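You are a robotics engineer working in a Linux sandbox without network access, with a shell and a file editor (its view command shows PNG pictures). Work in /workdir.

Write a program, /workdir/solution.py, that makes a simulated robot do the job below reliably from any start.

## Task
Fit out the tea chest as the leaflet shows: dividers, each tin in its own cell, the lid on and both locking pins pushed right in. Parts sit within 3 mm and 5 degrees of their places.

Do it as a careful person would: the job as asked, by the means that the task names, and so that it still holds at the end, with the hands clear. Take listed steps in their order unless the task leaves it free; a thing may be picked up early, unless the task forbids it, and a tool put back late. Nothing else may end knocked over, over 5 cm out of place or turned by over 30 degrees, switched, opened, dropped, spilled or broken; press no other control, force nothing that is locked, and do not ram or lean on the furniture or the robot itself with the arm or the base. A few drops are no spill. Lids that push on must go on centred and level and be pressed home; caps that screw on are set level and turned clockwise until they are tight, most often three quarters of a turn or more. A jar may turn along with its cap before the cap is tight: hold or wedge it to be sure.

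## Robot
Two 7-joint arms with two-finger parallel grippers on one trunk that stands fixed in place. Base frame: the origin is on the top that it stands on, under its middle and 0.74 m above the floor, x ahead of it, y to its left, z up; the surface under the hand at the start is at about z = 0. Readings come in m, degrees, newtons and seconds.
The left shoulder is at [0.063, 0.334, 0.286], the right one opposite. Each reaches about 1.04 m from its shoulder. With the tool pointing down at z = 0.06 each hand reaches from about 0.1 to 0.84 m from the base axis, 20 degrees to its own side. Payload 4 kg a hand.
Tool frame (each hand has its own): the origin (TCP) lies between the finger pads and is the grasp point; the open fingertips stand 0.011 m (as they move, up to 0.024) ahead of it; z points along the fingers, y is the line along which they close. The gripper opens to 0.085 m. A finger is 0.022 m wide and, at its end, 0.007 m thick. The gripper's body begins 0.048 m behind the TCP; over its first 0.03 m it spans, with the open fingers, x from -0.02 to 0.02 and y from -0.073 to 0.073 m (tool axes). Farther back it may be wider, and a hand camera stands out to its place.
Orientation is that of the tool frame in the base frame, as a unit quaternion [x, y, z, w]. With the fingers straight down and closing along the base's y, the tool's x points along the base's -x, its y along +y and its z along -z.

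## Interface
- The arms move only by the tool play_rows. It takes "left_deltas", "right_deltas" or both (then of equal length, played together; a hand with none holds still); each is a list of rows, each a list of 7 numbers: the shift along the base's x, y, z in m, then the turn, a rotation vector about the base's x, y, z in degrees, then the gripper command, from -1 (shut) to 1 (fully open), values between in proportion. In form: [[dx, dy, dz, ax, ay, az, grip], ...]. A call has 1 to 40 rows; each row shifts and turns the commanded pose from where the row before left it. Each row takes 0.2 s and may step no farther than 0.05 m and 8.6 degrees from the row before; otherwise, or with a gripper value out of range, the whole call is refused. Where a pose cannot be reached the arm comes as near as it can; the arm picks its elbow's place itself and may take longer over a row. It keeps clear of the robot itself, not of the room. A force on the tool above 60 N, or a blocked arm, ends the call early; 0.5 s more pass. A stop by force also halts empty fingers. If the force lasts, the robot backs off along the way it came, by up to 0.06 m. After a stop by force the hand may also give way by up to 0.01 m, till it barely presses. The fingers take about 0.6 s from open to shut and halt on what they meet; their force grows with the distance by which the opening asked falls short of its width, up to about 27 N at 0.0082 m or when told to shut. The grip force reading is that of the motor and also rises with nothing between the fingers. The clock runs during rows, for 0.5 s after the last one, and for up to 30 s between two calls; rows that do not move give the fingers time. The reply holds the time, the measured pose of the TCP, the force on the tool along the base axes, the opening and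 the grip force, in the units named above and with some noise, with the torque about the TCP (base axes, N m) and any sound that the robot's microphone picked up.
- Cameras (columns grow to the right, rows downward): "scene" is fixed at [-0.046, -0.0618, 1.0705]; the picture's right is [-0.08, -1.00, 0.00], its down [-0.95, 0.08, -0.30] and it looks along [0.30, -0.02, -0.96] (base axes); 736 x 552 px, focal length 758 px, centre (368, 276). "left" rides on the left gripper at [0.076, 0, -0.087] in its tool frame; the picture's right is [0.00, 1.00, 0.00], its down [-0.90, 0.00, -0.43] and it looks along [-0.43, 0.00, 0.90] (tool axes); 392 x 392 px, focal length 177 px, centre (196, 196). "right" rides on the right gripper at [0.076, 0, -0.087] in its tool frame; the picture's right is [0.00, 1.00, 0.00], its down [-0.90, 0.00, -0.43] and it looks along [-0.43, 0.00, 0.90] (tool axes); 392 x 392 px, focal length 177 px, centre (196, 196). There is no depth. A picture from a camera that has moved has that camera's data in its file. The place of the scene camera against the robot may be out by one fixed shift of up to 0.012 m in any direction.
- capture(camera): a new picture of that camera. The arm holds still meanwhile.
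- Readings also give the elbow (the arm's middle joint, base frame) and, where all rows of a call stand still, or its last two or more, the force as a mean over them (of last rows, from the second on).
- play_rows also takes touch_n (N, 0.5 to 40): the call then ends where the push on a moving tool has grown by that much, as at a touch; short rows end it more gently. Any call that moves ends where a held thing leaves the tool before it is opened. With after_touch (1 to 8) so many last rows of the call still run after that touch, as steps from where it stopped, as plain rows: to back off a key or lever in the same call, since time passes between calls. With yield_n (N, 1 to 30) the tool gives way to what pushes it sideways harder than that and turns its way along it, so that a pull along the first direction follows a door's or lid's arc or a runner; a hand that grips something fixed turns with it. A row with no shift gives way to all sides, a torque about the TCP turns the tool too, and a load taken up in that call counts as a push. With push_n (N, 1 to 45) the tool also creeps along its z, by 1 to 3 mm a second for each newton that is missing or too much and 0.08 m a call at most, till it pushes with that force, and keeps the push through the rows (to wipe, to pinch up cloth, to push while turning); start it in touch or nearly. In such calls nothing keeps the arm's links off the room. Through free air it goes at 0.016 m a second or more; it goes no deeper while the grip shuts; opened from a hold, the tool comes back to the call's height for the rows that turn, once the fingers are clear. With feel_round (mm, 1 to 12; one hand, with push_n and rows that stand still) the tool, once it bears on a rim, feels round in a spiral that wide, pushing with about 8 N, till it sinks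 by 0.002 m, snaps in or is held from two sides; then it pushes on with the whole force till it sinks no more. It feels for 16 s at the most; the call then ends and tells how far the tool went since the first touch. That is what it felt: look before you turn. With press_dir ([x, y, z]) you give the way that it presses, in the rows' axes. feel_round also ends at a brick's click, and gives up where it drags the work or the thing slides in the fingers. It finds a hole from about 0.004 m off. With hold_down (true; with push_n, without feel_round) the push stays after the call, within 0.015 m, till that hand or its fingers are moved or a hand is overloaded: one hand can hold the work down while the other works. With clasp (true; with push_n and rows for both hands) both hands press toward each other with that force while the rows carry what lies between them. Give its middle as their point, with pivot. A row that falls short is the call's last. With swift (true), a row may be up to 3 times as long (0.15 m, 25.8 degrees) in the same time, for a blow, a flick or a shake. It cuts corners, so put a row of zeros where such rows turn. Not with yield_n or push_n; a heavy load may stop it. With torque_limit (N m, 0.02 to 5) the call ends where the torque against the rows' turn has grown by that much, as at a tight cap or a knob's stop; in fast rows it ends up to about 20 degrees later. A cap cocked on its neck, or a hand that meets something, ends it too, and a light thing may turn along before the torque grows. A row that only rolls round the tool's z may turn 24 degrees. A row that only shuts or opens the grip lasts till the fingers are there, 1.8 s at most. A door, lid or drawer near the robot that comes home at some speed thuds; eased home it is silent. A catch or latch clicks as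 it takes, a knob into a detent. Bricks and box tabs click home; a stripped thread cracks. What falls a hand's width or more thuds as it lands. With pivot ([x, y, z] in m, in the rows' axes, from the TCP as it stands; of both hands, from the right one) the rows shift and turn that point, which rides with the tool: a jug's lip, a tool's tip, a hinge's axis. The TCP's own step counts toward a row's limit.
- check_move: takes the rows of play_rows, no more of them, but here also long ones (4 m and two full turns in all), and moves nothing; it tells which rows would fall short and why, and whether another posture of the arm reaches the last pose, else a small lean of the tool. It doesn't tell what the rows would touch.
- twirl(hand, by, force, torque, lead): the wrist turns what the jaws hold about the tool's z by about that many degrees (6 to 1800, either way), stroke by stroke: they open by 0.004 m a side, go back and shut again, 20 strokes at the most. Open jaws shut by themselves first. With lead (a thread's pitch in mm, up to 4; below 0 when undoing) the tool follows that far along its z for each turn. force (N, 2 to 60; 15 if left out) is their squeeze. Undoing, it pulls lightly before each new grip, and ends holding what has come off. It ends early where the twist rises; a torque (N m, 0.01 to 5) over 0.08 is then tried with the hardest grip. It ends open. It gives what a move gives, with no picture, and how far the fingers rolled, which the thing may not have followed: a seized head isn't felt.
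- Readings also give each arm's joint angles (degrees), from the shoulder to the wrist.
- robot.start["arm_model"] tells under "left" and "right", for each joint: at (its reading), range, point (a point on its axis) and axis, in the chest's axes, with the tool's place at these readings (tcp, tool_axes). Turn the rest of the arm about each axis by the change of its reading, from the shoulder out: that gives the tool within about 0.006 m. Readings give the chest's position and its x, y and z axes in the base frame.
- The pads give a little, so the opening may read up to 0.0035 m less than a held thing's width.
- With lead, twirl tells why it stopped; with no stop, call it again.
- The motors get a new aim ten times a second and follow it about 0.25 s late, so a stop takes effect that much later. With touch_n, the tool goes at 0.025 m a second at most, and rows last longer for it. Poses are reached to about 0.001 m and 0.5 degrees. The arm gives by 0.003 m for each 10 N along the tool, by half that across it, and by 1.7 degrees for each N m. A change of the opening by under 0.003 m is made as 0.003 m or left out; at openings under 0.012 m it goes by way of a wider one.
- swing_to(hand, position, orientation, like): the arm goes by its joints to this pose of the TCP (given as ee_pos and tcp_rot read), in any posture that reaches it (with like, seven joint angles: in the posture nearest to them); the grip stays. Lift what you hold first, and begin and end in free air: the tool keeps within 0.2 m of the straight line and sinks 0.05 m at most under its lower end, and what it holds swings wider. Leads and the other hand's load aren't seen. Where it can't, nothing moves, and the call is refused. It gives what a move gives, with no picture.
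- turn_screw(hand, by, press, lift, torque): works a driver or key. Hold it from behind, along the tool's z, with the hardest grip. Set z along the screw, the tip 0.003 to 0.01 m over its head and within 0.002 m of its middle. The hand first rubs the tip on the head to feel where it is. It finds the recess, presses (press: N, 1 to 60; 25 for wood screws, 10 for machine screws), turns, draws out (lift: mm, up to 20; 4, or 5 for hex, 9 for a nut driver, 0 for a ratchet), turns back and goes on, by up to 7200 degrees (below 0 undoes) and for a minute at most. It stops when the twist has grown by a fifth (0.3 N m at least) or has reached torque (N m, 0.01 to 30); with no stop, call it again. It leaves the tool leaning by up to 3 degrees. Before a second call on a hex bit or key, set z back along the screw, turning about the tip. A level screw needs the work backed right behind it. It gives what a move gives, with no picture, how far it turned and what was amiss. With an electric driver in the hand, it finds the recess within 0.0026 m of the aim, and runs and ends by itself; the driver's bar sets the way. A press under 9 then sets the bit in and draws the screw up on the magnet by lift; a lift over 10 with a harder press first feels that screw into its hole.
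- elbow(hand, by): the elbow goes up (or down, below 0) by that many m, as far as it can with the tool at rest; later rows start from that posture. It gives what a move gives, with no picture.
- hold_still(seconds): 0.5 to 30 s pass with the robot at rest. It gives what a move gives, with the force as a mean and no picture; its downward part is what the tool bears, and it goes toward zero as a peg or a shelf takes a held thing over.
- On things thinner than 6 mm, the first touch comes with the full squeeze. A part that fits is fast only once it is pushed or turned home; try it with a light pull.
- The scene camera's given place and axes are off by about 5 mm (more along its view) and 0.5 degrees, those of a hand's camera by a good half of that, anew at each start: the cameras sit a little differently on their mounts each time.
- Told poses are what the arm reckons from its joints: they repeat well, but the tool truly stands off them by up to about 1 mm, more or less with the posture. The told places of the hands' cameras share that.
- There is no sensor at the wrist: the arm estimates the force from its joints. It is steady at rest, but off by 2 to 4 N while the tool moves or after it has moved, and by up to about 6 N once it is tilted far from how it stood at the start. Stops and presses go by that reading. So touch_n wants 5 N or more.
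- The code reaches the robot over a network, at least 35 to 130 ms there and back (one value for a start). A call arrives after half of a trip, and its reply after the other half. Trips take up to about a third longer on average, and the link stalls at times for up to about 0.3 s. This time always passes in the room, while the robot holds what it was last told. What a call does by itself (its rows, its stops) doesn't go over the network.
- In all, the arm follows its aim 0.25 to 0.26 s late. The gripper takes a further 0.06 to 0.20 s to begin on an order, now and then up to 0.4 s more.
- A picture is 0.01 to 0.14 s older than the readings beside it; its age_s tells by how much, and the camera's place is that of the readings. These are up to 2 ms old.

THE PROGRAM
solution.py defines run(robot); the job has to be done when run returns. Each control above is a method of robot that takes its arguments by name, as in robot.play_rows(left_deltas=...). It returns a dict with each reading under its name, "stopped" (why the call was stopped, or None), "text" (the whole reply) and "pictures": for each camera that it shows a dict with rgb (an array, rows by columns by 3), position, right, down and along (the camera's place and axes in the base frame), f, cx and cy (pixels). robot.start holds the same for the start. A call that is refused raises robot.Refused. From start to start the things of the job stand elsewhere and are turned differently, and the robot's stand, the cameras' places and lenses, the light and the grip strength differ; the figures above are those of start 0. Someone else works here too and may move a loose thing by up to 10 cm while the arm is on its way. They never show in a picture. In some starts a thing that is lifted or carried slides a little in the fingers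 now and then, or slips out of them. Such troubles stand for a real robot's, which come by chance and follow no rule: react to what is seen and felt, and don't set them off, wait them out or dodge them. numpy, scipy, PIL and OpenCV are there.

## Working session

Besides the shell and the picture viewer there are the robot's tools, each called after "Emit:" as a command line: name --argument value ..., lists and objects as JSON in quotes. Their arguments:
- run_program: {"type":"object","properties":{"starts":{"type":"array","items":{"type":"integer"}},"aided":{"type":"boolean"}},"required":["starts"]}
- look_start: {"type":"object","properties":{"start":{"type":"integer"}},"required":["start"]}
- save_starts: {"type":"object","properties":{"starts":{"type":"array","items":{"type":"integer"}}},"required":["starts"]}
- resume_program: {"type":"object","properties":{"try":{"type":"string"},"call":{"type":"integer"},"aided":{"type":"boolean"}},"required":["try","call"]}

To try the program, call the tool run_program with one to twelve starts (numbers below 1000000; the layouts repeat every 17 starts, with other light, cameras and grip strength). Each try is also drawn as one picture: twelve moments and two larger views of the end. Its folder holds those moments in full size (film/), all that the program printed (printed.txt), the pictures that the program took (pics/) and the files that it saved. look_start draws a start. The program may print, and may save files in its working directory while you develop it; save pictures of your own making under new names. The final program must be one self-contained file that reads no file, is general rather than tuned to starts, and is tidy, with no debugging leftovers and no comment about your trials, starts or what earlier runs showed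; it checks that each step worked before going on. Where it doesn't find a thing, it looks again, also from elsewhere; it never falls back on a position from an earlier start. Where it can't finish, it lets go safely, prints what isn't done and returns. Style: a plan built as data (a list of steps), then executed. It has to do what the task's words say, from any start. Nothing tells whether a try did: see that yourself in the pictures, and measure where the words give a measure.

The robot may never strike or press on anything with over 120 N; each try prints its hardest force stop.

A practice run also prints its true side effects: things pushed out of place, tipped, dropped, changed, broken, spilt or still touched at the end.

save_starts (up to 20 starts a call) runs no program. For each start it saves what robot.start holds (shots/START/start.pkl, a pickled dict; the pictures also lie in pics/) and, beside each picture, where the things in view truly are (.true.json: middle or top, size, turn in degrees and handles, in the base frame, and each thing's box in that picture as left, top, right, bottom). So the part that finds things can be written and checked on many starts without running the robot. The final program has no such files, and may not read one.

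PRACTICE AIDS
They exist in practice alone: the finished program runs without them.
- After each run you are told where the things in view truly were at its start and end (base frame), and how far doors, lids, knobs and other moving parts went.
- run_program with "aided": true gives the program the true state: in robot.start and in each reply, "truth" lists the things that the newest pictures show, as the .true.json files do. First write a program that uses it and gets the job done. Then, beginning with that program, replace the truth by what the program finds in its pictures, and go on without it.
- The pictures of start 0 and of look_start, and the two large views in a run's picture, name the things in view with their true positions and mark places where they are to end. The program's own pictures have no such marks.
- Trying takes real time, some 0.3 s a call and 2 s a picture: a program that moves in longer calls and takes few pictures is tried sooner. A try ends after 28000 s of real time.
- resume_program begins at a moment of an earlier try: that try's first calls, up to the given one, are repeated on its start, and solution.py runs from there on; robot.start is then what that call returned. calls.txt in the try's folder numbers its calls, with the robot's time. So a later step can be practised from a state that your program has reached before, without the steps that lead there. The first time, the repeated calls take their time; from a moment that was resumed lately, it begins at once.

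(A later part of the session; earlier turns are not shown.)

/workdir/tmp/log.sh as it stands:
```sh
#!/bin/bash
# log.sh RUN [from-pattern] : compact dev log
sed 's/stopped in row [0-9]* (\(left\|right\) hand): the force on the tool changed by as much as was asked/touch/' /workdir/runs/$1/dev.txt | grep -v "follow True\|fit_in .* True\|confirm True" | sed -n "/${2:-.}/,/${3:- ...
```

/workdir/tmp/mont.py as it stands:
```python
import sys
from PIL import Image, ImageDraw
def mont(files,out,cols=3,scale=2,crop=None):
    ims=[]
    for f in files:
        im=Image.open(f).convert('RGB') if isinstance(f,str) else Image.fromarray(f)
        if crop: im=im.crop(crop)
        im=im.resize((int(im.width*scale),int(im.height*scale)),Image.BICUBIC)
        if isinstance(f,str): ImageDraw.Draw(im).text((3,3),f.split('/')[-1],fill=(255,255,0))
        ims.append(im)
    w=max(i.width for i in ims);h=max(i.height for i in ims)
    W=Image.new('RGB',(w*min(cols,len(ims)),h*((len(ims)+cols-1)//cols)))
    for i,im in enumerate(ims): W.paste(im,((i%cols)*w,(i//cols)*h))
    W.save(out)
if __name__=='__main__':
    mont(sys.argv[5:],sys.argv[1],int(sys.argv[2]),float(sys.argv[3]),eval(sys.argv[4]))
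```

```bash
cd /workdir; cat src/j_fit.py
```

```text
# ---------------------------------------------------------------- taking, fitting and checking

ATTEMPTS = 14
IN_HAND = np.array([5 * MM, 0.3 * MM, 5 * MM, 0.004, 0.1, 0.005])
ON_THE_KNOB = np.array([4 * MM, 1 * MM, 4 * MM, 0.02, 0.06, 0.06])
SLIDES = twist([(x, 0, z, 0, angle, 0) for x, z, angle in product((0, -0.006, 0.006), (0, 0.008), (0, -0.15, 0.15))])
TOUCH = 7
HOME = 2.6 * MM


class Fitter:
    """Brings parts to their places, one at a time."""

    def __init__(self, bench):
        self.bench = bench
        self.troubles = (Setback, bench.robot.Refused)
        self.failed, self.presses = [], 0

    def reach(self, arm, track):
        """Swings to the first pose of a track, in a posture that can follow the rest."""
        q, cost = arm.postures(track[None], self.bench.walls(arm))
        if not (np.isfinite(cost[0]) and self.bench.travel(arm, arm.chain.settle(q[0], track[0])[0])):
            raise Setback(f"the {arm.name} arm finds no way there")

    # ---- taking and letting go

    def grasp(self, part, move, views):
        """Comes to a part, takes a last look and shuts the fingers on it."""
        bench, arm, grip = self.bench, move.arm, move.grip
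        arm.set_gap(move.opening)
        track = pick_track(part, part.T, grip, move.opening)
        self.reach(arm, track)
        arm.go(track[1], touch_n=TOUCH + 3)
        view = bench.capture(arm)
        if not bench.bears_out(view, part, if_hidden=True):
            raise Setback("it is no longer where it was")
        part.believe(settled(part.shape, bench.track(part, views + [view])[0].T, part.kind.slack), part.carrier)
        _, near, goal, _ = pick_track(part, part.T, grip, move.opening)
        arm.go(near)
        if grip.by_feel:
            self.feel_down(part, arm, grip, goal)
        else:
            arm.go(goal, touch_n=TOUCH + 2)
        arm.set_gap(0)
        if not -grip.give < arm.gap - grip.width < 0.45 * grip.give:
            raise Setback(f"the fingers shut to {arm.gap / MM:.1f} mm on it")
        # The fingers centre the part and square it up.
        off = untwist(inv(part.T @ grip.T) @ arm.T) * (1, 0, 1, 0, 1, 0)
        self.hold(part, arm, inv(grip.T @ twist(off)))

    def feel_down(self, part, arm, grip, goal):
        """Sets the fingertips on what a part lies on, and lifts them so that they just clear it as they shut."""
        arm.go(raised(goal, 6 * MM), touch_n=TOUCH)
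        touched = arm.shift(-14 * MM * EZ, step=2 * MM, touch_n=TOUCH - 1)
        ground = apply(arm.T, fingertip(arm.gap) * EZ)[2]
        if ground > apply(goal, fingertip(grip.width) * EZ)[2] + 3.5 * MM or part.kind is LOCKING_PIN and not touched:
            raise Setback("the fingertips did not find what it lies on")
        if part.kind is LOCKING_PIN:
            cradled = MAT_TOP + 4.5 * MM < ground < MAT_TOP + 9 * MM
            part.believe(levelled(part.T, ground + PIN_OVER_CRADLE * MM if cradled
                                  else lowest(arm.T, hand_balls(arm.gap)) + PIN_RADIUS * MM))
        if touched:
            arm.shift((MM + fingertip(grip.width) - fingertip(arm.gap)) * EZ)

    def hold(self, part, arm, held):
        part.carrier, part.local, part.handled = arm, held, True
        arm.load, arm.least_gap = load_balls(part, held), arm.gap - max(2.5 * MM, 0.2 * arm.gap)

    def pick(self, part, move, views):
        arm = move.arm
        self.bench.park(self.bench.other(arm))
        self.grasp(part, move, views)
        lifted = to_cruise(arm.T, arm.balls(), 0.06)
        if arm.shift(0.025 * EZ, step=5 * MM, touch_n=18):
            raise Setback("it does not come free")
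        arm.move(lifted)

    def hand_over(self, part, move):
        """Holds a part out to the other hand, and lets go once that has it."""
        giver = move.arm
        self.reach(giver, backing(move.target @ inv(part.local)))
        self.grasp(part, move.onward, self.inspect(part, giver, park=False))
        giver.load = None
        giver.set_gap(move.opening)
        giver.move(backing(giver.T)[1])
        self.bench.park(giver)

    def let_go(self, part, arm, out):
        """Opens the fingers a little and takes the hand away."""
        arm.load = None
        part.believe(part.T)
        arm.set_gap(arm.gap + LET_GO)
        arm.shift(0.012 * out, step=5 * MM)
        arm.rise()

    def put_down(self, part, arm, target):
        """Stands the held part on the table."""
        track = place_track(part, part.local, arm.gap, target, False)
        self.reach(arm, track)
        arm.go(track[1], touch_n=TOUCH + 3)
        arm.shift(-(part.kind.stroke + 8 * MM) * EZ, step=5 * MM, touch_n=TOUCH + 1)
        self.let_go(part, arm, EZ)

    # ---- fitting

    def inspect(self, part, arm, park=True):
        """Measures how the part sits in the fingers; the other hand's camera sees it from the side."""
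        bench, other = self.bench, self.bench.other(arm)
        views = [bench.capture(arm)]
        costs = np.minimum(*(degrees_from(s * arm.T[:3, 1] + 0.6 * EZ) for s in (1, -1))) / 20
        side = bench.look(other, part.middle, 0.17 + 0.7 * part.shape.girth, costs, part)
        if park:
            bench.park(other)
        arm.shift(np.zeros(3))
        if not side:
            return views
        to_tool = np.kron(np.eye(2), part.local[:3, :3])
        prior = to_tool.T @ np.diag((ON_THE_KNOB if part.kind is THE_LID else IN_HAND) ** -2.0) @ to_tool
        sights = bench.sights(part, views + [side])
        still = fit(part.shape, part.T, sights, POLISH, prior)[0]
        slid = fit(part.shape, arm.T @ SLIDES @ part.local, sights, ((8, 18), (6, 12)) + POLISH, prior)[0]
        found = slid if weight(slid) > 1.15 * weight(still) else still
        if found.support > 0.2:
            self.hold(part, arm, inv(arm.T) @ found.T)
        return views + [side]

    def insert(self, part, move):
        """Carries the held part to the chest and slides it home; if it catches, looks again and sways it in."""
        bench, arm, kind = self.bench, move.arm, part.kind

        def track():
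            return place_track(part, part.local, arm.gap, bench.chest.T @ move.target, True)

        def get_ready():
            ready = track()[1]
            if np.linalg.norm((ready - arm.T)[:2, 3]) > 4 * MM:
                arm.go(raised(ready, max(0, arm.T[2, 3] - ready[2, 3])), touch_n=TOUCH + 3)
            arm.go(ready, touch_n=TOUCH + 3)

        self.reach(arm, track())
        views = [bench.capture(arm)]
        bench.follow_chest(views)
        get_ready()
        for strokes, sway in enumerate(kind.sways):
            views += [bench.capture(arm)] if strokes < kind.blind_strokes else self.inspect(part, arm)
            bench.follow_chest(views)
            get_ready()
            views, start = [], arm.T
            out = way_out(part, bench.chest.T @ move.target, True)
            if self.stroke(part, move, out, sway):
                self.let_go(part, arm, out)
                part.believe(bench.chest.T @ move.target)
                return
            arm.shift(out * ((start - arm.T)[:3, 3] @ out), step=5 * MM)
        raise Setback("it does not go in")

    def stroke(self, part, move, out, sway):
        """Pushes the held part toward its place, gently at first and firmly once inside. True if it got there.

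        The chest stands loose, so a part that catches from the side would shove it along unfelt.
        """
        bench, arm, kind = self.bench, move.arm, part.kind

        def left():
            return (part.T - bench.chest.T @ move.target)[:3, 3] @ out

        def reached(stop):
            if out[2] < 0.5:
                bench.follow_chest([bench.capture(arm)])
            return left() < max(stop + 2.5 * MM, kind.inside + move.drop)

        if sway:
            arm.shift(-out * (left() - kind.mouth[0]), step=2 * MM, touch_n=TOUCH)
            for stop in kind.mouth[1:]:
                arm.shift(-out * (left() - stop), step=0.18 * MM, sway=sway, touch_n=TOUCH + 2)
                if not reached(stop):
                    return False
        stop = move.drop or -2.5 * MM
        if arm.shift(-out * (left() - stop), step=kind.stroke / 15, touch_n=TOUCH) and left() < kind.stroke / 2:
            arm.shift(-out * (max(left() - stop, 0) + 1.5 * MM), step=kind.stroke / 30, touch_n=kind.firm)
        return reached(stop)

    def press(self, part, shortfall):
        """Pushes a part that stands proud of its place the rest of the way, with shut fingers."""
        bench, kind = self.bench, part.kind
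        target = bench.chest.T @ part.place
        out = way_out(part, target, True)
        options = []
        for arm, yaw in product(bench.arms, (0, 180)):
            goal = target @ pose(np.multiply(kind.push_point, MM) + fingertip(0) * EZ, downward(yaw))
            ready = pose(out * (shortfall + 8 * MM)) @ goal
            track = np.array([to_cruise(ready, hand_balls(0), 0.03), ready, goal])
            clear = room_for(ready, hand_balls(0), bench.things(part)) > 0
            options.append((arm.postures(track[None], bench.walls(arm, parked=True))[1][0] + 9 * (not clear), arm, track))
        _, arm, track = min(options, key=lambda option: option[0])
        bench.park(bench.other(arm))
        arm.set_gap(0)
        self.reach(arm, track)
        arm.go(track[1], touch_n=TOUCH + 3)
        arm.shift(track[2][:3, 3] - track[1][:3, 3] - 3 * MM * out, step=1.2 * MM, touch_n=kind.firm + 4)
        arm.shift(0.012 * out, step=5 * MM)
        arm.rise()
        part.believe(target)
        return arm

    # ---- checking

    def shortfall(self, part, views):
        """How far the part stands out of its place, or None if the views do not show it there."""
        bench, kind = self.bench, part.kind
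        target = nearest(bench.chest.T @ part.place @ part.shape.symmetries, part.T)
        offset = apply(inv(target), part.T[:3, 3])
        along = kind.way_out * (offset @ kind.way_out)
        if np.linalg.norm(offset - along) > 0.01 or apart(target, part.T)[1] > 25:
            return None
        sights = bench.sights(part, views)
        found = fit(part.shape, target @ pose(along), sights, POLISH, kind.seated_freedom)[0]
        corners = part.shape.hull[:, :3]
        errors = apply(inv(target) @ found.T, corners) - corners
        proud = errors @ kind.way_out
        aside = np.linalg.norm(errors - np.outer(proud, kind.way_out), axis=1).mean()
        if bench.merit(part, found, sights) < 0.15 or aside > 4.5 * MM or proud.max() > 0.6 * kind.stroke:
            return None
        if proud.max() < HOME:
            part.believe(target, bench.chest)
        else:
            part.believe(found.T)
        return proud.max()

    def confirm(self, part, arm=None):
        """Sees from two sides whether the part is home; an arm that has just left it gives the first view."""
        bench, middle = self.bench, part.middle
        arms = [arm, bench.other(arm)] if arm else bench.by_distance(middle)
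        views = [bench.capture(arm)] if arm else []
        sideways = np.minimum(*(degrees_from(s * part.T[:3, 1] + 1.2 * EZ) for s in (1, -1))) / 25
        while len(views) < 2:
            views.append(bench.look_with_either(arms, middle, 0.18, unlike(views, middle) + sideways, part))
        if part is not bench.lid:
            bench.follow_chest(views)
        part.believe(part.T)
        self.shortfall(part, views)
        return part.carrier is bench.chest

    # ---- attempts

    def carry(self, part, move, views):
        """Takes a part and brings it to the move's target. Returns the move that ended it."""
        tried, refuge = (move.arm, part.T @ move.grip.T), part.T
        try:
            self.pick(part, move, views)
            if move.onward:
                self.hand_over(part, move)
                move, refuge = move.onward, None
            if move.home:
                self.insert(part, move)
            else:
                self.put_down(part, move.arm, move.target)
            return move
        except self.troubles:
            self.failed.append(tried)
            self.recover(part, refuge)
            raise

    def recover(self, part, refuge):
        """Leaves the hands empty and clear; what one still holds goes back to the table."""
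        bench, holder = self.bench, part.carrier
        for arm in bench.arms:
            if (arm is not holder or arm.load is None) and np.linalg.norm(arm.T[:3, 3] - part.middle) < 0.15:
                arm.load = None
                arm.set_gap(max(arm.opening, arm.gap + LET_GO * (arm.opening == 0)))
                arm.shift(-0.03 * arm.T[:3, 2], touch_n=TOUCH + 3)
                arm.rise()
        if holder in bench.arms and holder.load is not None:
            if refuge is None or tilt(refuge @ inv(part.local)) > 80:
                spots = Chooser(bench, part).spare_spots() or [part.middle * (1, 1, 0)]
                refuge = pose(spots[0], turn(EZ, heading(part.T))) @ part.shape.rests[0]
            with suppress(*self.troubles):
                bench.park(bench.other(holder))
                holder.rise()
                self.put_down(part, holder, refuge)
            with suppress(Slipped):
                if holder.load is not None:
                    holder.shift(-lowest(holder.T, holder.balls()) * EZ, step=5 * MM, touch_n=TOUCH + 1)
                    self.let_go(part, holder, EZ)
        if part.carrier in bench.arms:
            part.believe(raised(part.T, -lowest(part.T, part.shape.hull)))

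    def make_room(self, part):
        """Looks over the table again and sets aside a loose neighbour that hems the part in."""
        bench = self.bench
        bench.survey()
        if not part.boxes or Chooser(bench, part, self.failed).choose():
            return
        surface = apply(part.T, part.shape.hull[:, :3])
        gaps = {other: least_distance(other.boxes, surface).min() for other in bench.parts
                if other is not part and other.carrier is None}
        for other in sorted((other for other in gaps if gaps[other] < 0.04), key=gaps.get):
            views = bench.locate(other)
            move = Chooser(bench, other).upright_aside()
            if move:
                self.carry(other, move, views)
                return
        raise Setback("no grip reaches it")

    def attempt(self, part):
        """One go at a part, from a fresh look at it. True if it is then home."""
        bench = self.bench
        if part.carrier is bench.chest and self.confirm(part):
            return True
        views = bench.locate(part)
        shortfall = self.shortfall(part, views)
        if part.carrier is bench.chest:
            return True
        if shortfall is not None and self.presses < 3:
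            self.presses += 1
            return self.confirm(part, self.press(part, shortfall))
        move = Chooser(bench, part, self.failed).choose()
        if not move:
            self.make_room(part)
            return False
        move = self.carry(part, move, views)
        return move.home and self.confirm(part, move.arm)

    def fit_in(self, part):
        """Brings a part to its place; if it was put there before, sees that it still is. True if it is home."""
        self.failed, self.presses = [], 0
        for _ in range(ATTEMPTS):
            try:
                if self.attempt(part):
                    return True
            except self.troubles as trouble:
                print(f"{part.name}: {trouble}")
        return False


def run(robot):
    bench = Bench(robot)
    fitter = Fitter(bench)
    to_do = bench.parts + [part for part in bench.parts if part.name in LOOK_AGAIN]
    try:
        bench.take_stock()
        while to_do and fitter.fit_in(to_do[0]):
            to_do.pop(0)
    except fitter.troubles as trouble:
        print(f"Stopped: {trouble}")
    for arm in bench.arms:
        with suppress(*fitter.troubles):
            bench.park(arm)
    names = dict.fromkeys(part.name for part in to_do)
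    print("Not done: " + ", ".join(names) if names else "The tea chest is fitted out.")
```

```bash
cd /workdir; cat tmp/dev.py; cat tmp/off.py; cat tmp/ed.py; cat tmp/t5.py; cat tmp/t6.py; cat tmp/p1.py
```

```text
# ======================= development harness (not part of the final program)
import pickle, os, time as _time, traceback, builtins, sys
np.set_printoptions(precision=1, suppress=True, linewidth=220)
class D:
    n=0; t=0.0; truth={}; out=None; bench=None; verbose=False; hook=None
def LOG(*a):
    D.out.write(f'[{D.n} {D.t:.0f}s c{_time.process_time():.0f}] '+' '.join(map(str,a))+'\n'); D.out.flush()
def DESC(T):
    if T is None: return 'None'
    return f'{T[:3,3]*1000} y{heading(T):.1f} t{np.degrees(np.arccos(np.clip(T[2,2],-1,1))):.1f}'
def TRUE(part,T=None):
    T=part.T if T is None else T
    if T is None: return ''
    key='chest lid' if part.name=='lid' else 'locking pin' if part.name.endswith(' pin') else ' '.join(part.name.split()[1:]) if 'divider' in part.name else part.colour+' tea tin'
    c=[t for t in D.truth if t['name']==key]
    if not c: return ''
    mid=apply(T,np.array([0,0,.035]) if part.name=='lid' else np.array([.001,0,0]) if part.name.endswith(' pin') else np.zeros(3))
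    t=min(c,key=lambda t:np.linalg.norm(np.array(t['centre'])-mid))
    return f"| truth d={(mid-t['centre'])*1000} y{t.get('yaw')} t{t.get('tilt')}"
class Recorder:
    def __init__(s, robot):
        s.r=robot; s.start=robot.start; s.Refused=robot.Refused; s.f=open('log.pkl','wb') if D.record else None
        s.put('start',{},robot.start); D.truth=robot.start.get('truth',[])
    def put(s,name,kw,r):
        if not s.f: return
        r={k:v for k,v in r.items() if k!='text' or name=='start' or r.get('stopped')}
        if r.get('pictures'): r['pictures']={c:{k:v for k,v in p.items() if k!='rgb'} for c,p in r['pictures'].items()}
        pickle.dump((name,kw,r),s.f); s.f.flush()
    def __getattr__(s,name):
        def f(**kw):
            try: r=getattr(s.r,name)(**kw)
            except s.Refused as e:
                s.put(name,kw,{'refused':str(e)}); LOG('REFUSED',name,str(e)[:200]); raise
            D.n+=1; D.t=r.get('time',D.t); D.truth=r.get('truth',D.truth); s.put(name,kw,r)
            if r.get('stopped'):
                h=kw.get('hand') or ('left' if 'left_deltas' in kw else 'right')
                LOG('   stop:',r['stopped'].split(';')[0][:110],np.array(r[h+'_ee_pos'])*1000,'F',r[h+'_force'],'touch',kw.get('touch_n'))
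            snd=[l for l in r.get('text','').split('\n') if 'sound' in l or 'hear' in l]
            if snd: LOG('   SOUND',snd)
            return r
        return f
def WRAP(cls,name,after=None,before=None):
    f=getattr(cls,name)
    def g(self,*a,**k):
        if before: before(self,*a,**k)
        r=f(self,*a,**k)
        if after: after(r,self,*a,**k)
        return r
    setattr(cls,name,g)
def SNAP(fitter,part):
    LOG('=====',part.name)
    if not D.record: return
    b=fitter.bench
    S=dict(n=D.n,extra=[(p.handled,p.decoys) for p in b.parts],parts=[(p.name,p.carrier is b.chest,p.local) for p in [b.chest]+b.parts],cams=[(c.mount,c.correction,c.greys) for c in b.cameras.values()],
           furniture=[tuple(x) for x in b.furniture],backdrop=[tuple(x) for x in b.backdrop],fixtures=[tuple(x) for x in b.fixtures],area=b.area,flat=b.flat,surveys=b.surveys,
           arms=[a.opening for a in b.arms],readings=dict(b.arms[0].readings),start={k:v for k,v in b.robot.start.items() if k in('arm_model','chest position')},index=b.parts.index(part))
    pickle.dump(S,open(f'snap{D.n:04d}.pkl','wb'))
def RESTORE(robot,S):
    class R: pass
    fake=R(); fake.start={**S['readings'],**S['start'],'pictures':{h:dict(position=np.zeros(3),right=EX,down=EY,along=EZ) for h in HANDS}}
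    b=Bench(fake); b.robot=robot
    for a,o,c,(m,co,g) in zip(b.arms,S['arms'],b.cameras.values(),S['cams']): a.robot=robot; a.opening=o; a.aim=a.T; c.mount,c.correction,c.greys=m,co,g
    for p,(n,inch,loc) in zip([b.chest]+b.parts,S['parts']): p.carrier,p.local=(b.chest if inch else None),loc
    for p,x in zip(b.parts,S.get('extra',[])): p.handled,p.decoys=x
    b.furniture,b.backdrop,b.fixtures=([Box(*x) for x in S[k]] for k in('furniture','backdrop','fixtures')); b.area,b.flat,b.surveys=S['area'],S['flat'],S['surveys']
    return b
def _chest(b): return 'chest '+DESC(b.chest.T)
def _init(r,b,robot): D.bench=b
WRAP(Bench,'__init__',_init)
WRAP(Bench,'find_chest',lambda r,b:LOG('find_chest',_chest(b)))
WRAP(Bench,'calibrate',lambda r,b,arm:LOG('calibrate',arm.name,untwist(b.cameras[arm].correction)[:3]*1000,np.round(np.degrees(untwist(b.cameras[arm].correction)[3:]),2).tolist(),_chest(b)))
def _survey(r,b,*a):
    for p in b.parts:
        if p.carrier is None: LOG('  survey',p.name,DESC(p.T))
    LOG('  flat',len(b.flat))
WRAP(Bench,'survey',_survey)
WRAP(Bench,'look',lambda r,b,*a,**k:r is None and LOG('  look failed',a[0].name,a[1]*1000))
WRAP(Bench,'locate',lambda r,b,p:LOG('locate',DESC(p.T),len(r),'views merit %.2f'%b.track(p,r)[1],TRUE(p)))
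def _fpre(b,v): D.cb=b.chest.T
def _follow(r,b,v):
    l,a=apart(D.cb,b.chest.T)
    if l>.0008 or a>.4: LOG('  chest moved',(b.chest.T-D.cb)[:2,3]*1000,'%.1f'%(heading(b.chest.T)-heading(D.cb)),len(v),'views')
WRAP(Bench,'follow_chest',_follow,_fpre)
def _choose(m,c):
    if not m: return LOG('choose NONE')
    Q=c.bench.chest.T@m.target if m.home else m.target
    LOG(f'choose {m.arm.name} cost {m.cost:.1f} tilts {tilt(c.part.T@m.grip.T):.0f}/{tilt(Q@m.grip.T):.0f} w{m.grip.width*1000:.0f} open{m.opening*1000:.0f} drop{m.drop*1000:.0f} home={m.home}',DESC(Q),'HANDOVER' if m.onward else '')
WRAP(Chooser,'choose',_choose)
WRAP(Fitter,'fit_in',before=SNAP,after=lambda r,f,p:LOG('fit_in',p.name,r))
WRAP(Fitter,'grasp',lambda r,f,p,m,v:LOG('grasped gap %.1f'%(m.arm.gap*1000),'held-nominal',untwist(m.grip.T@p.local)[:3]*1000,TRUE(p)))
def _pre(f,p,arm,park=True): D.before=p.local
def _insp(r,f,p,arm,park=True):
    x=untwist(p.local@inv(D.before)); LOG('  inspect',len(r),'views d(tool)',(p.local-D.before)[:3,3]*1000,np.degrees(x[3:]),'sup %.2f'%f.bench.track(p,r)[0].support,TRUE(p))
WRAP(Fitter,'inspect',_insp,_pre)
WRAP(Fitter,'stroke',lambda r,f,p,m,out,sway:LOG('  stroke',r,'sway %.1f'%(sway*1000),'part-goal',(p.T-f.bench.chest.T@m.target)[:3,3]*1000,'F',m.arm.read('force'),'gap %.1f'%(m.arm.gap*1000)))
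def _spre(f,p,v): D.sb=p.T
def _short(r,f,p,v):
    tg=nearest(f.bench.chest.T@p.place@p.shape.symmetries,D.sb); x=untwist(inv(tg)@D.sb)
    if np.linalg.norm(x[:3])<.03: LOG('  shortfall',None if r is None else round(r*1000,1),x[:3]*1000,np.degrees(x[3:]),TRUE(p))
WRAP(Fitter,'shortfall',_short,_spre)
WRAP(Fitter,'confirm',lambda r,f,p,arm=None:LOG('confirm',r))
WRAP(Fitter,'press',before=lambda f,p,s:LOG('PRESS'))
WRAP(Fitter,'make_room',before=lambda f,p:LOG('MAKE ROOM'))
WRAP(Fitter,'put_down',lambda r,f,p,arm,t:LOG('put_down',DESC(p.T),TRUE(p)))
WRAP(Fitter,'recover',before=lambda f,p,o:LOG('RECOVER',repr(sys.exc_info()[1])))
WRAP(Arm,'route',lambda r,a,*x:(r is None or len(r)>3) and LOG('  route',a.name,None if r is None else len(r)))
# ---- practice only: let go of a carried part at a chance moment, to exercise the recoveries
D.drop_at=None; D.drops={}
def _arm_drop(r,f,p,m,v):
    key='divider' if 'divider' in p.name else p.name.split()[-1]
    D.drop_at=None
    if D.drops.get(p.name,0)<2 and D.rng.uniform()<INJECT.get(key,0)*.3**D.drops.get(p.name,0): D.drop_at=(D.t+D.rng.uniform(3,9),m.arm,p)
WRAP(Fitter,'grasp',_arm_drop)
_call=Arm.call
def call(arm,control,**kw):
    if not D.drop_at or D.drop_at[1] is not arm or arm.load is None: return _call(arm,control,**kw)
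    left=D.drop_at[0]-D.t
    if control=='swing_to':
        q=np.array(kw['like']); takes=1+np.abs(q-arm.q).max()/22
        if left>takes: return _call(arm,control,**kw)
        if left>1:
            q=arm.q+(q-arm.q)*(left/takes); T=arm.chain.forward(q)[0]
            _call(arm,control,hand=arm.name,position=T[:3,3].tolist(),orientation=Rotation.from_matrix(T[:3,:3]).as_quat().tolist(),like=q.tolist())
    elif left>0: return _call(arm,control,**kw)
    p=D.drop_at[2]; D.drop_at=None; D.drops[p.name]=D.drops.get(p.name,0)+1; LOG('INJECTED DROP',DESC(p.T))
    row=lambda g:{arm.name+'_deltas':[[0.,0,0,0,0,0,g]]*3}
    arm.robot.play_rows(**row(min(1,2*(arm.gap+.012)/FULL_GAP-1)))
    return _call(arm,'play_rows',**row(-1.))
Arm.call=call
def print(*a):
    LOG('PRINT',*a)
    if str(a[0]).startswith(('Not done','The tea','Stopped')): builtins.print(str(a[0])[:100])
_run=run
def run(robot):
    D.record=type(robot).__name__!='Replay'; D.out=open('dev.txt','w') if D.record else sys.stdout
    r=Recorder(robot); D.rng=np.random.default_rng(int(_time.time()*1000)%10**6+os.getpid())
    try:
        if RESUME:
            S=pickle.load(open(RESUME,'rb')); D.n=S['n']; b=RESTORE(r,S); f=Fitter(b)
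            for p in b.parts[S['index']:][:COUNT]:
                if not f.fit_in(p): break
        elif ONLY:
            b=Bench(r); f=Fitter(b); b.take_stock(); res=[]
            for p in b.parts:
                if any(k in p.name for k in ONLY): res.append(p.name.split()[0][:2]+('+' if f.fit_in(p) else 'FAIL'))
            builtins.print(' '.join(res))
        else: _run(r)
    except Exception:
        LOG(traceback.format_exc()); builtins.print(traceback.format_exc()[-300:])
        if not D.record: raise
    import resource
    builtins.print(f'calls {D.n} t {D.t:.0f} cpu {_time.process_time():.0f} rss {resource.getrusage(0).ru_maxrss//1024} real {_time.time()-T0:.0f}')
INJECT={}; ONLY=None; T0=_time.time()
from vlib import *
import os
from PIL import Image
from pics import pics
_s=open('/workdir/tmp/dev.py').read()
exec(_s[_s.index('def RESTORE'):_s.index('def _chest')])
def key_of(name): return 'chest lid' if name=='lid' else 'locking pin' if name.endswith(' pin') else ' '.join(name.split()[1:]) if 'divider' in name else name.split()[0]+' tea tin'
class Run:
    def __init__(s,run):
        s.name=run; s.dir=f'/workdir/runs/{run}'; f=open(s.dir+'/log.pkl','rb'); s.L=[]; s.ref=[]
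        while True:
            try: e=pickle.load(f)
            except (EOFError,pickle.UnpicklingError): break
            if 'refused' in e[2]: s.ref.append((len(s.L)-1,e))
            else: s.L.append(e)
        s.P=pics(run); s.snaps=sorted(int(os.path.basename(p)[4:8]) for p in glob.glob(s.dir+'/snap*.pkl'))
        s.caps=[n for n,e in enumerate(s.L) if e[0]=='capture']
    def readings(s,n):
        while 'left_ee_pos' not in s.L[n][2]: n-=1
        return {k:v for k,v in s.L[n][2].items() if k.startswith(HANDS)}
    def snap(s,n): return pickle.load(open(s.dir+'/snap%04d.pkl'%max([k for k in s.snaps if k<=n] or s.snaps[:1]),'rb'))
    def bench(s,n):
        S=s.snap(n); b=RESTORE(None,S); b.current=b.parts[S['index']]; b.arms[0].readings.update(s.readings(n)); return b
    def view(s,b,n):
        b.arms[0].readings.update(s.readings(n)); h=s.L[n][1]['camera']; arm=b.arms[HANDS.index(h)]
        pic=dict(s.L[n][2]['pictures'][h],rgb=np.array(Image.open(s.P[n]).convert('RGB')))
        class R:
            def capture(_,camera): return {'pictures':{camera:pic}}
        old,b.robot=b.robot,R(); v=b.capture(arm); b.robot=old; v.n,v.hand,v.raw=n,h,pic['rgb']; return v
    def truth(s,n,name=None):
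        T=s.L[n][2].get('truth',[]); return [t for t in T if name is None or t['name']==key_of(name)]
    def between(s,a,b): return [n for n in s.caps if a<=n<=b]
def pin_pose(t): return pose(t['centre'],turn(EZ,t['yaw']))@pose((-.0015,0,0))
def crop(v,items,point,half=32,sc=4,raw=False):
    im=draw(v,items,sc); uv,_=v.project(point); u,w=(np.clip(uv,half,392-half)*sc).astype(int)
    return im[w-half*sc:w+half*sc,u-half*sc:u+half*sc]
def sub(p,a,b):
    p='/workdir/'+p; s=open(p).read(); assert s.count(a)==1,(p,a[:60],s.count(a)); open(p,'w').write(s.replace(a,b))
# redo surveys and locates offline with the present code
from off import *
import re
mode=sys.argv[1]
for run in sys.argv[2:]:
    R=Run(run); txt=open(R.dir+'/dev.txt').read(); t0=time.time()
    if mode=='survey':
      for n in map(int,re.findall(r'\[(\d+) [^\n]*\]   flat',txt)):
        b=R.bench(n); first=n<100; caps=[c for c in R.caps if c<=n]
        if first:
            k=[int(x) for x in re.findall(r'\[(\d+) [^\n]*\] calibrate',txt)]; caps=[c for c in caps if c>k[0]][:5]+[c for c in caps if c>k[1]][:5]
        else: caps=caps[-10:]
        V=[R.view(b,c) for c in caps]; loose=[p for p in b.parts if p.carrier is None]
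        for p in loose: p.believe(None)
        o=[]
        for p in sorted(loose,key=lambda part:(part.colour in("white","ivory"),-part.shape.girth)):
            p.believe(b.recognise(p,V,b.area,14,.11)); T=[t for c in caps for t in R.truth(c,p.name)]
            if not p.boxes: o.append(p.name+' None'); continue
            if not T: o.append(p.name+' no truth'); continue
            c=p.T[:3,3]+(p.name=='lid')*.035*EZ; t=min(T,key=lambda t:np.linalg.norm(c-t['centre'])); d=(c-t['centre'])*1000
            if np.linalg.norm(d)>6: o.append(f'{p.name} {d}')
        print(run[4:],n,'%.0fs'%(time.time()-t0),o,flush=True)
    else:
      for m in re.finditer(r'\[(\d+) [^\n]*\] locate \[(.*?)\] y(\S+) t(\S+) (\d) views',txt):
        n=int(m[1]); b=R.bench(n-1); p=b.current
        if mode not in p.name: continue
        p.believe(pose(np.array(m[2].split(),float)/1000,turn(EZ,float(m[3])))); V=[R.view(b,c) for c in [c for c in R.caps if c<=n][-int(m[5]):]]
        T=b.recognise(p,V,b.around(p),4,.15); G=R.truth(n,p.name)
        if T is None: print(run[4:],n,p.name,'None'); continue
        t=min(G,key=lambda t:np.linalg.norm(T[:3,3]-t['centre'])); d=(T[:3,3]-t['centre'])*1000; tl=np.degrees(np.arccos(min(1,T[2,2])))
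        if np.linalg.norm(d)>2 or abs(tl-t['tilt'])>3 and mode!=' pin': print(run[4:],n,p.name,d,'t %.1f'%tl,t['tilt'])
# one line per part: drops, where it was then found, and the setbacks
from off import *
import re, itertools
for run in sys.argv[1:]:
    R=Run(run); txt=open(R.dir+'/dev.txt').read(); print('##',run,'chest',re.findall(r'calibrate right.*chest (.*)',txt)[0][:22])
    for blk in re.split(r'(?=\[\d+ [^\n]*\] =====)',txt)[1:]:
        name=re.search(r'===== (.*)',blk)[1]; n0=int(re.match(r'\[(\d+)',blk)[1]); ev=[]
        for l in blk.split('\n'):
            m=re.match(r'\[(\d+) [^\]]*\] *(.*)',l)
            if not m: continue
            n,l=int(m[1]),m[2]
            if l.startswith('INJECTED') or l.startswith('RECOVER Slipped') and not (ev and ev[-1].startswith('DROP')):
                T=[t for k in range(n+2,n+45) if k<len(R.L) for t in R.truth(k,name)]; before=[t['centre'] for k in range(max(0,n-25),n-8) for t in R.truth(k,name)]
                T=[t for t in T if all(np.linalg.norm(np.subtract(t['centre'],c))>.003 for c in before) and not(abs(t['centre'][2]-.03)<.002 and t['tilt']<3)]
                ev.append(('DROP' if l[0]=='I' else 'SLIP')+f'@{n}'+(f"{[round(c*1000) for c in T[0]['centre']]}t{T[0]['tilt']}".replace(' ','') if T else '?'))
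            elif l.startswith('PRINT') and 'slipped' not in l: ev.append(' '.join(l.split(': ',1)[-1].replace('the ','').replace('it is ','').split()[:4]))
            elif l.startswith('choose') and 'home=False' in l: ev.append('HO' if 'HANDOVER' in l else 'aside')
            elif l.startswith('PRESS'): ev.append('press')
            elif l.startswith('stroke False'): ev.append('caught')
            elif l.startswith('fit_in'): ev.append('OK' if l.endswith('True') else 'FAIL')
        if len(ev)>1: print(' ',n0,name.replace(' divider',''),':',' > '.join(k+(f'*{c}' if (c:=len(list(g)))>1 else '') for k,g in itertools.groupby(ev))[:330])
from vlib import *
import json
CAL=pickle.load(open('/workdir/tmp/cal.pkl','rb'))
class Fake:
    class Refused(Exception): pass
def world(s,sign=1):
    r=Fake(); r.start=pickle.load(open(f'/workdir/shots/{s}/start.pkl','rb')); b=Bench(r); T={}
    for c in ['scene','left','right']:
        for t in json.load(open(f'/workdir/shots/{s}/pics/000_{c}.true.json'))['things']: T[(t['name'],tuple(t['centre']))]=t
    L=list(T.values()); div=np.mean([t['centre'] for t in L if 'divider' in t['name']],0)
    cx=min((.2336,.2836,.3336),key=lambda x:abs(x-div[0])); cy=min(np.arange(-.175,.13,.05),key=lambda y:abs(y-div[1]-.236))
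    o=pose((cx,cy,0)); b.chest.believe(o); b.furniture,b.area=moved(o,FURNITURE),WORK_AREA+o[:2,3]; b.backdrop=b.furniture+moved(o,OUT_OF_BOUNDS)
    run=[r for r in RUNS if r.endswith(f'start{s}')]
    for p in b.parts:
        key={'long':'long divider','short':'short divider'}.get(p.name.split()[1] if ' ' in p.name else '',None) or ('chest lid' if p.name=='lid' else 'locking pin' if p.name.endswith(' pin') else p.colour+' tea tin')
        t=[t for t in L if t['name']==key]
        if not t: continue
        t=t[0]; L.remove(t); c=np.array(t['centre']); R=turn(EZ,t['yaw'])
        if p.name=='lid': p.believe(pose([*c[:2],.009],R@turn(EZ,90)))
        elif p.kind is TEA_TIN and t['tilt']:
            if t['tilt']==90: P=pose(c,R@(turn(EX,90*sign) if c[2]<.021 else turn(EZ,90)@turn(EY,90*sign)))
            else: P=pose(c,R@turn(EX,t['tilt']*sign))
            if run and t['tilt']!=90: P=CAL[run[0],p.colour]; P=P if P[2,2]>0 else P@pose(R=turn(EX,180))
            p.believe(P)
        else: p.believe(pose(c,R))
    b.fixtures=[x for p in b.parts if p.boxes for x in moved(p.T,p.kind.holder)]
    g=grid(*b.area,.02); mats=[block((-125,110,-9),(125,430,9)),block((-125,-420,-9),(160,-120,9))]
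    g=g[g[:,0]<cx+.14]; d=least_distance(moved(o,[Box(m.T,m.half+[0,0,1]) for m in mats]),g); b.flat=np.r_[g[d>.048],g[d<-.048]+.009*EZ]; b.flat=b.flat[least_distance(b.things(),b.flat)>.01]
    for a in b.arms: a.readings[a.name+'_joint angles']=a.parked
    return b
if __name__=='__main__':
  for s in (map(int,sys.argv[2:]) if sys.argv[2:] else range(17)):
    b=world(s,int(sys.argv[1])); out=[]; t0=time.time()
    for p in b.parts:
        if not p.boxes: out.append(p.name+'?'); continue
        txt=p.colour[:3]+':'
        for k in range(4):
            m=Chooser(b,p).choose()
            if not m: txt+='FAIL'; break
            Q=b.chest.T@m.target if m.home else m.target
            txt+=f"{m.arm.name[0].upper()}{tilt(p.T@m.grip.T):.0f}/{tilt(Q@m.grip.T):.0f}"+(f"d{m.drop*1000:.0f}" if m.drop else '')+(f"({m.cost:.0f})" if m.cost>4.5 else '')+('' if m.home else '>')
            if m.home: break
            p.believe(Q)
        p.believe(b.chest.T@p.place,b.chest); out.append(txt)
    print(s,f'{time.time()-t0:.0f}s',' '.join(out),flush=True)
```

View /workdir/start0/pics/000_scene.png

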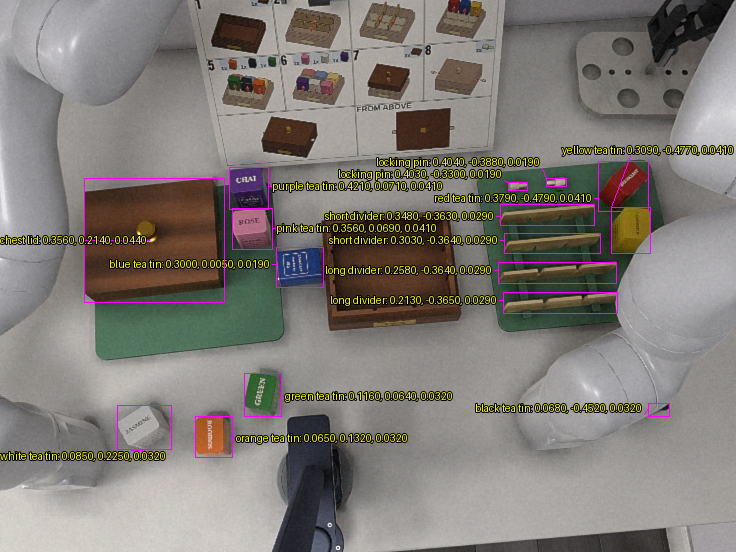

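```bash
cd /workdir; cat tmp/span.sh; cat tmp/vlib.py | head -40; cd tmp; python3 t6.py 015_start{0,3,5,7,9,10,13,14}
```

```text
#!/bin/bash
# span.sh RUN a b : log lines between call numbers
/workdir/tmp/log.sh $1 | awk -F'[][ ]' -v a=$2 -v b=$3 '$2>=a && $2<=b' | grep -v "  survey .*\(divider\|tin\|lid\)"
import sys,pickle,time,glob
sys.path.insert(0,'/workdir/tmp')
for _f in sorted(glob.glob('/workdir/src/*.py')): exec(compile(open(_f).read(),_f,'exec'))
from mont import mont
np.set_printoptions(precision=2,suppress=True,linewidth=200)
RUNS=['004_start0']+[f'005_start{i}' for i in (1,2,4,6,8,10,13,16)]
COLS=[capsule((.06,s*.33,0),(.06,s*.33,.29),.05) for s in (1,-1)]
def load(run):
    L=pickle.load(open(f'/workdir/runs/{run}/log.pkl','rb')); cams={h:Camera(np.eye(4)) for h in HANDS}; rd={}; V=[]
    for n,k,r in L:
        rd.update({a:b for a,b in r.items() if a.startswith(HANDS)})
        if n=='capture' and k['camera']!='scene':
            h=k['camera']; v=View(r['pictures'][h],cams[h],pose(rd[h+'_ee_pos'],Rotation.from_quat(rd[h+'_tcp_rot']).as_matrix()),rd[h+'_finger_gap'],MAST+COLS)
            v.tag=r['tag'] or ('',); v.hand=h; v.truth=r.get('truth',[]); v.raw=r['pictures'][h]['rgb']; V.append(v)
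    return V,cams
def draw(v,items,sc=1,col=(0,255,255),depths=None):
    im=cv2.resize(np.clip(v.rgb**.8*170,0,255).astype(np.uint8),None,fx=sc,fy=sc,interpolation=cv2.INTER_CUBIC)
    if depths is not None: im[cv2.Canny(cv2.resize((depths<.16).astype(np.uint8)*255,None,fx=sc,fy=sc),50,100)>0]=(255,0,255)
    for shape,T in items:
        e=shape.edges; eye=apply(inv(T),v.T[:3,3]); f=np.einsum('mi,mki->mk',eye-e.points,e.faces)>0; ok=(f[:,0]!=f[:,1])|(f[:,0]&~e.smooth)
        if len(shape.solids)>1: ok&=~hidden(e.points,eye,shape.solids)
        a,z=v.project(apply(T,e.points-e.tangents*e.lengths[:,None]*.3)); b,_=v.project(apply(T,e.points+e.tangents*e.lengths[:,None]*.3)); ok&=z>.02
        for p,q in zip(a[ok],b[ok]): cv2.line(im,tuple((((p+.5)*sc-.5)*16).astype(int).tolist()),tuple((((q+.5)*sc-.5)*16).astype(int).tolist()),col,1,cv2.LINE_AA,4)
    return im
def desc(T): return f'{T[:3,3]*1000} y{heading(T):.1f} t{np.degrees(np.arccos(np.clip(T[2,2],-1,1))):.1f}'
## 015_start0 chest [ 283.1 -125.3    0. ]
  70 back long : DROP@95[258,-364,54]t1 > OK
  105 front long : DROP@124[264,-302,22]t91 > HO > OK
  188 left short : DROP@204[356,-226,20]t0 > aside > DROP@254[121,-162,2]t90 > HO > no longer where it > HO > OK
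  360 right short : DROP@385? > OK
  394 lid : DROP@412[356,213,68]t0 > OK
  451 left pin : DROP@470[399,-194,6]t4 > DROP@494[425,-3,6]t30 > aside*2 > OK
  593 right pin : DROP@615[382,-317,15]t21 > caught > SLIP@656[215,-253,6]t101 > aside > left hand fell short > aside > DROP@707[241,-261,6]t120 > fingertips did not find*10 > FAIL
## 015_start3 chest [ 333.9 -175.3    0. ]
  67 back long : DROP@81[269,-378,23]t90 > OK
  124 front long : HO > DROP@145[340,-136,60]t90 > HO > DROP@188[361,-59,2]t90 > aside > fingertips did not find > aside > fingertips did not find > aside > fingertips did not find > aside > fingertips did not find > aside > fingertips did not find > aside > fingertips did not find > aside > fingertips did not find > aside > fingertips did not fin
  441 left short : DROP@457[353,-353,19]t84 > aside > fingertips did not find > aside > fingertips did not find > aside > fingertips did not find > aside > fingertips did not find > aside > fingers shut to 0.0 > aside > HO > OK
  644 right short : DROP@669? > OK
  678 lid : DROP@694[384,-80,101]t5 > OK
  735 left pin : DROP@754[400,-146,89]t1 > OK
  828 right pin : no two views of*3 > nowhere to be seen*11 > FAIL
## 015_start5 chest [333.5 125.2   0. ] y-
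  67 back long : DROP@95[296,-103,55]t1 > OK
  104 front long : DROP@134? > OK
  143 left short : DROP@162[368,7,6]t76 > DROP@208[360,-85,23]t90 > aside > fingertips did not find > aside > fingertips did not find > aside > fingertips did not find > aside > fingertips did not find > aside > fingertips did not find > aside > fingertips did not find > aside > fingertips did not find > aside*2 > fingertips did not find > aside >
  458 right short : HO > OK
  511 lid : DROP@527[382,222,100]t5 > no two views of > DROP@677[340,127,93]t0 > right hand met something > OK
  733 left pin : DROP@751[384,180,89]t2 > DROP@807[335,271,14]t90 > aside > no grip reaches it*9 > FAIL
  1225 right pin : no two views of*2 > neither camera can get*11 > FAIL
## 015_start7 chest [334.1 125.7   0. ] y-
  66 back long : DROP@91[248,-104,54]t1 > OK
  144 left short : DROP@162[331,116,55]t88 > HO > OK
  227 right short : DROP@246[387,-46,20]t82 > HO > OK
  310 lid : DROP@324[443,302,72]t28 > OK
  396 left pin : aside > DROP@414[503,-90,6]t68 > aside > left hand met something > aside > DROP@457[432,57,6]t49 > aside*4 > fingertips did not find > aside*7 > FAIL
  722 right pin : DROP@740[436,-145,44]t0 > OK
## 015_start9 chest [233.7  25.3   0. ] y-
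  111 front long : DROP@132[217,-199,23]t90 > HO > DROP@158[271,-113,8]t100 > aside > fingertips did not find > aside > fingertips did not find > aside > fingertips did not find > aside > fingertips did not find > aside > fingertips did not find > aside > fingertips did not find > aside > fingertips did not find > aside > fingertips did not find >
  397 left short : DROP@416[286,-228,23]t90 > aside > SLIP@443[199,-233,36]t87 > HO > DROP@486[363,152,8]t94 > HO*2 > OK
  631 right short : nowhere to be seen > aside > no two views of > right arm finds no*11 > FAIL
  862 lid : right arm finds no*14 > FAIL
  904 left pin : right arm finds no*11 > aside > DROP@972[312,-384,6]t149 > aside > left hand met something > aside > DROP@1035[328,-391,6]t32 > FAIL
  1039 right pin : DROP@1059[400,-365,6]t102 > right hand met something*5 > DROP@1227[180,-299,12]t130 > right hand met something > left hand met something*7 > FAIL
## 015_start10 chest [334.3 125.    0. ] y-
  67 back long : DROP@83[356,113,55]t19 > HO > no longer where it > caught > OK
  153 front long : DROP@171[305,-69,23]t90 > HO > OK
  227 left short : DROP@246[356,-25,19]t102 > HO > DROP@273[360,-44,23]t91 > HO > no longer where it > HO > OK
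  377 right short : DROP@394[405,-97,54]t0 > DROP@414[379,8,7]t107 > aside > fingertips did not find > aside > fingertips did not find > aside > fingertips did not find > aside > fingertips did not find > aside > fingertips did not find > aside > fingertips did not find > aside > fingertips did not find > HO > fingers shut to 0.0 > aside > fingerti
  633 lid : DROP@648[355,165,96]t5 > caught > OK
  734 left pin : DROP@751[394,159,89]t2 > OK
  824 right pin : no two views of > nowhere to be seen*10 > neither camera can get*2 > FAIL
## 015_start13 chest [333.8  25.1   0. ] y-
  68 back long : DROP@95[250,-196,54]t0 > OK
  104 front long : DROP@123[250,-220,54]t1 > DROP@148[287,-128,38]t92 > HO > OK
  208 left short : DROP@226[326,-135,22]t91 > HO > OK
  288 right short : DROP@306[355,-52,78]t0 > OK
  352 lid : DROP@376[335,25,75]t0 > OK
  385 left pin : DROP@405[508,-192,6]t171 > aside > DROP@460[296,89,89]t120 > OK
  534 right pin : nowhere to be seen*13 > FAIL
## 015_start14 chest [ 333.6 -175.     0. ]
  67 back long : DROP@83[397,-314,8]t97 > HO > fingers shut to 0.0 > HO > fingers shut to 0.0 > aside > SLIP@147[404,-267,20]t180 > OK
  223 front long : HO > DROP@240[361,-54,20]t162 > aside > DROP@266[270,296,2]t90 > HO > OK
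  341 left short : DROP@361[406,-427,54]t0 > OK
  370 right short : DROP@395? > OK
  404 lid : DROP@421[356,-224,75]t0 > OK
  435 left pin : DROP@452[416,-216,89]t4 > OK
  524 right pin : no two views of*5 > nowhere to be seen*6 > no two views of > FAIL
```

```bash
cd /workdir; W=210 tmp/span.sh 015_start14 236 320
```

```text
[237 497s c75] grasped gap 4.4 held-nominal [0.2 0.  0.3] | truth d=[0.  0.2 0. ] y8.0 t180
[240 503s c76] INJECTED DROP [369.2 -65.1 199.9] y31.7 t147.1
[241 504s c76]    SOUND ['heard: thud']
[242 506s c76] RECOVER Slipped('it slipped out of the fingers')
[244 509s c76] PRINT front long divider: it slipped out of the fingers
[252 524s c78] locate [361.2 -54.2  20. ] y168.1 t162.4 3 views merit 0.42 | truth d=[ 0.2 -0.2  0. ] y-12.0 t162
[252 524s c81] choose right cost 7.2 tilts 0/0 w38 open47 drop0 home=False [249.9 306.6  20. ] y123.1 t162.4 
[263 546s c81] grasped gap 4.4 held-nominal [-0.1  2.7 -8.1] | truth d=[-9.8 34.5  0.5] y30.0 t180
[266 554s c82] INJECTED DROP [268.2 285.  127.1] y126.9 t162.4
[268 557s c82] RECOVER Slipped('it slipped out of the fingers')
[270 560s c82] PRINT front long divider: it slipped out of the fingers
[279 580s c83] locate [270.2 296.1   2.3] y-14.5 t90.0 2 views merit 0.51 | truth d=[0.2 0.1 0.3] y-14.0 t90
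[279 580s c84] choose right cost 1.0 tilts 0/45 w40 open58 drop0 home=False [360.   0. 220.] y180.0 t45.0 HANDOVER
[291 607s c85]    stop: touch [217.  310.4  19.2] F [0.3, -0.3, 0.6] touch 6
[293 609s c85] grasped gap 40.0 held-nominal [ 0.2 -1.6  0. ] | truth d=[-0.5  0.5  0.3] y-15.0 t90
[301 626s c86]   inspect 2 views d(tool) [0.5 0.6 0.4] [0.1 0.1 0.1] sup 0.58 | truth d=[-0.2  0.7  0.1] y180.0 t45
[310 640s c86] grasped gap 4.4 held-nominal [-0.9  0.   0.2] | truth d=[-0.4  0.7 -0. ] y180.0 t45
[315 651s c87]   chest moved [ 22.2 -55.2] 5.2 1 views
```

```bash
cd /workdir; W=190 tmp/span.sh 015_start9 700 800 | head -60
```

```text
[726 1728s c268]   route right None
[734 1746s c291]   survey left pin [ 221.1 -395.7    5.5] y-87.9 t0.0
[734 1746s c291]   survey right pin [ 304.6 -366.9    4.5] y101.9 t0.0
[734 1746s c291]   flat 1779
[734 1746s c291] PRINT right short divider: it is nowhere to be seen
[743 1786s c292] locate [362.6 151.9   8.1] y135.2 t94.6 2 views merit 0.51 | truth d=[-0.4 -0.1  0.1] y-45.0 t94
[743 1786s c295] choose NONE
[743 1786s c295] MAKE ROOM
[768 1841s c314]   survey left pin [ 300.7 -366.1    6.7] y92.2 t0.0
[768 1841s c314]   survey right pin [ 220.7 -398.2    4.5] y-91.8 t0.0
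[768 1841s c314]   flat 1662
[768 1841s c318] choose right cost 4.0 tilts 20/20 w9 open27 drop0 home=False [ 71.  117.9  28.1] y179.8 t9.7 
[796 1936s c325] PRINT right short divider: no two views of it agree
```

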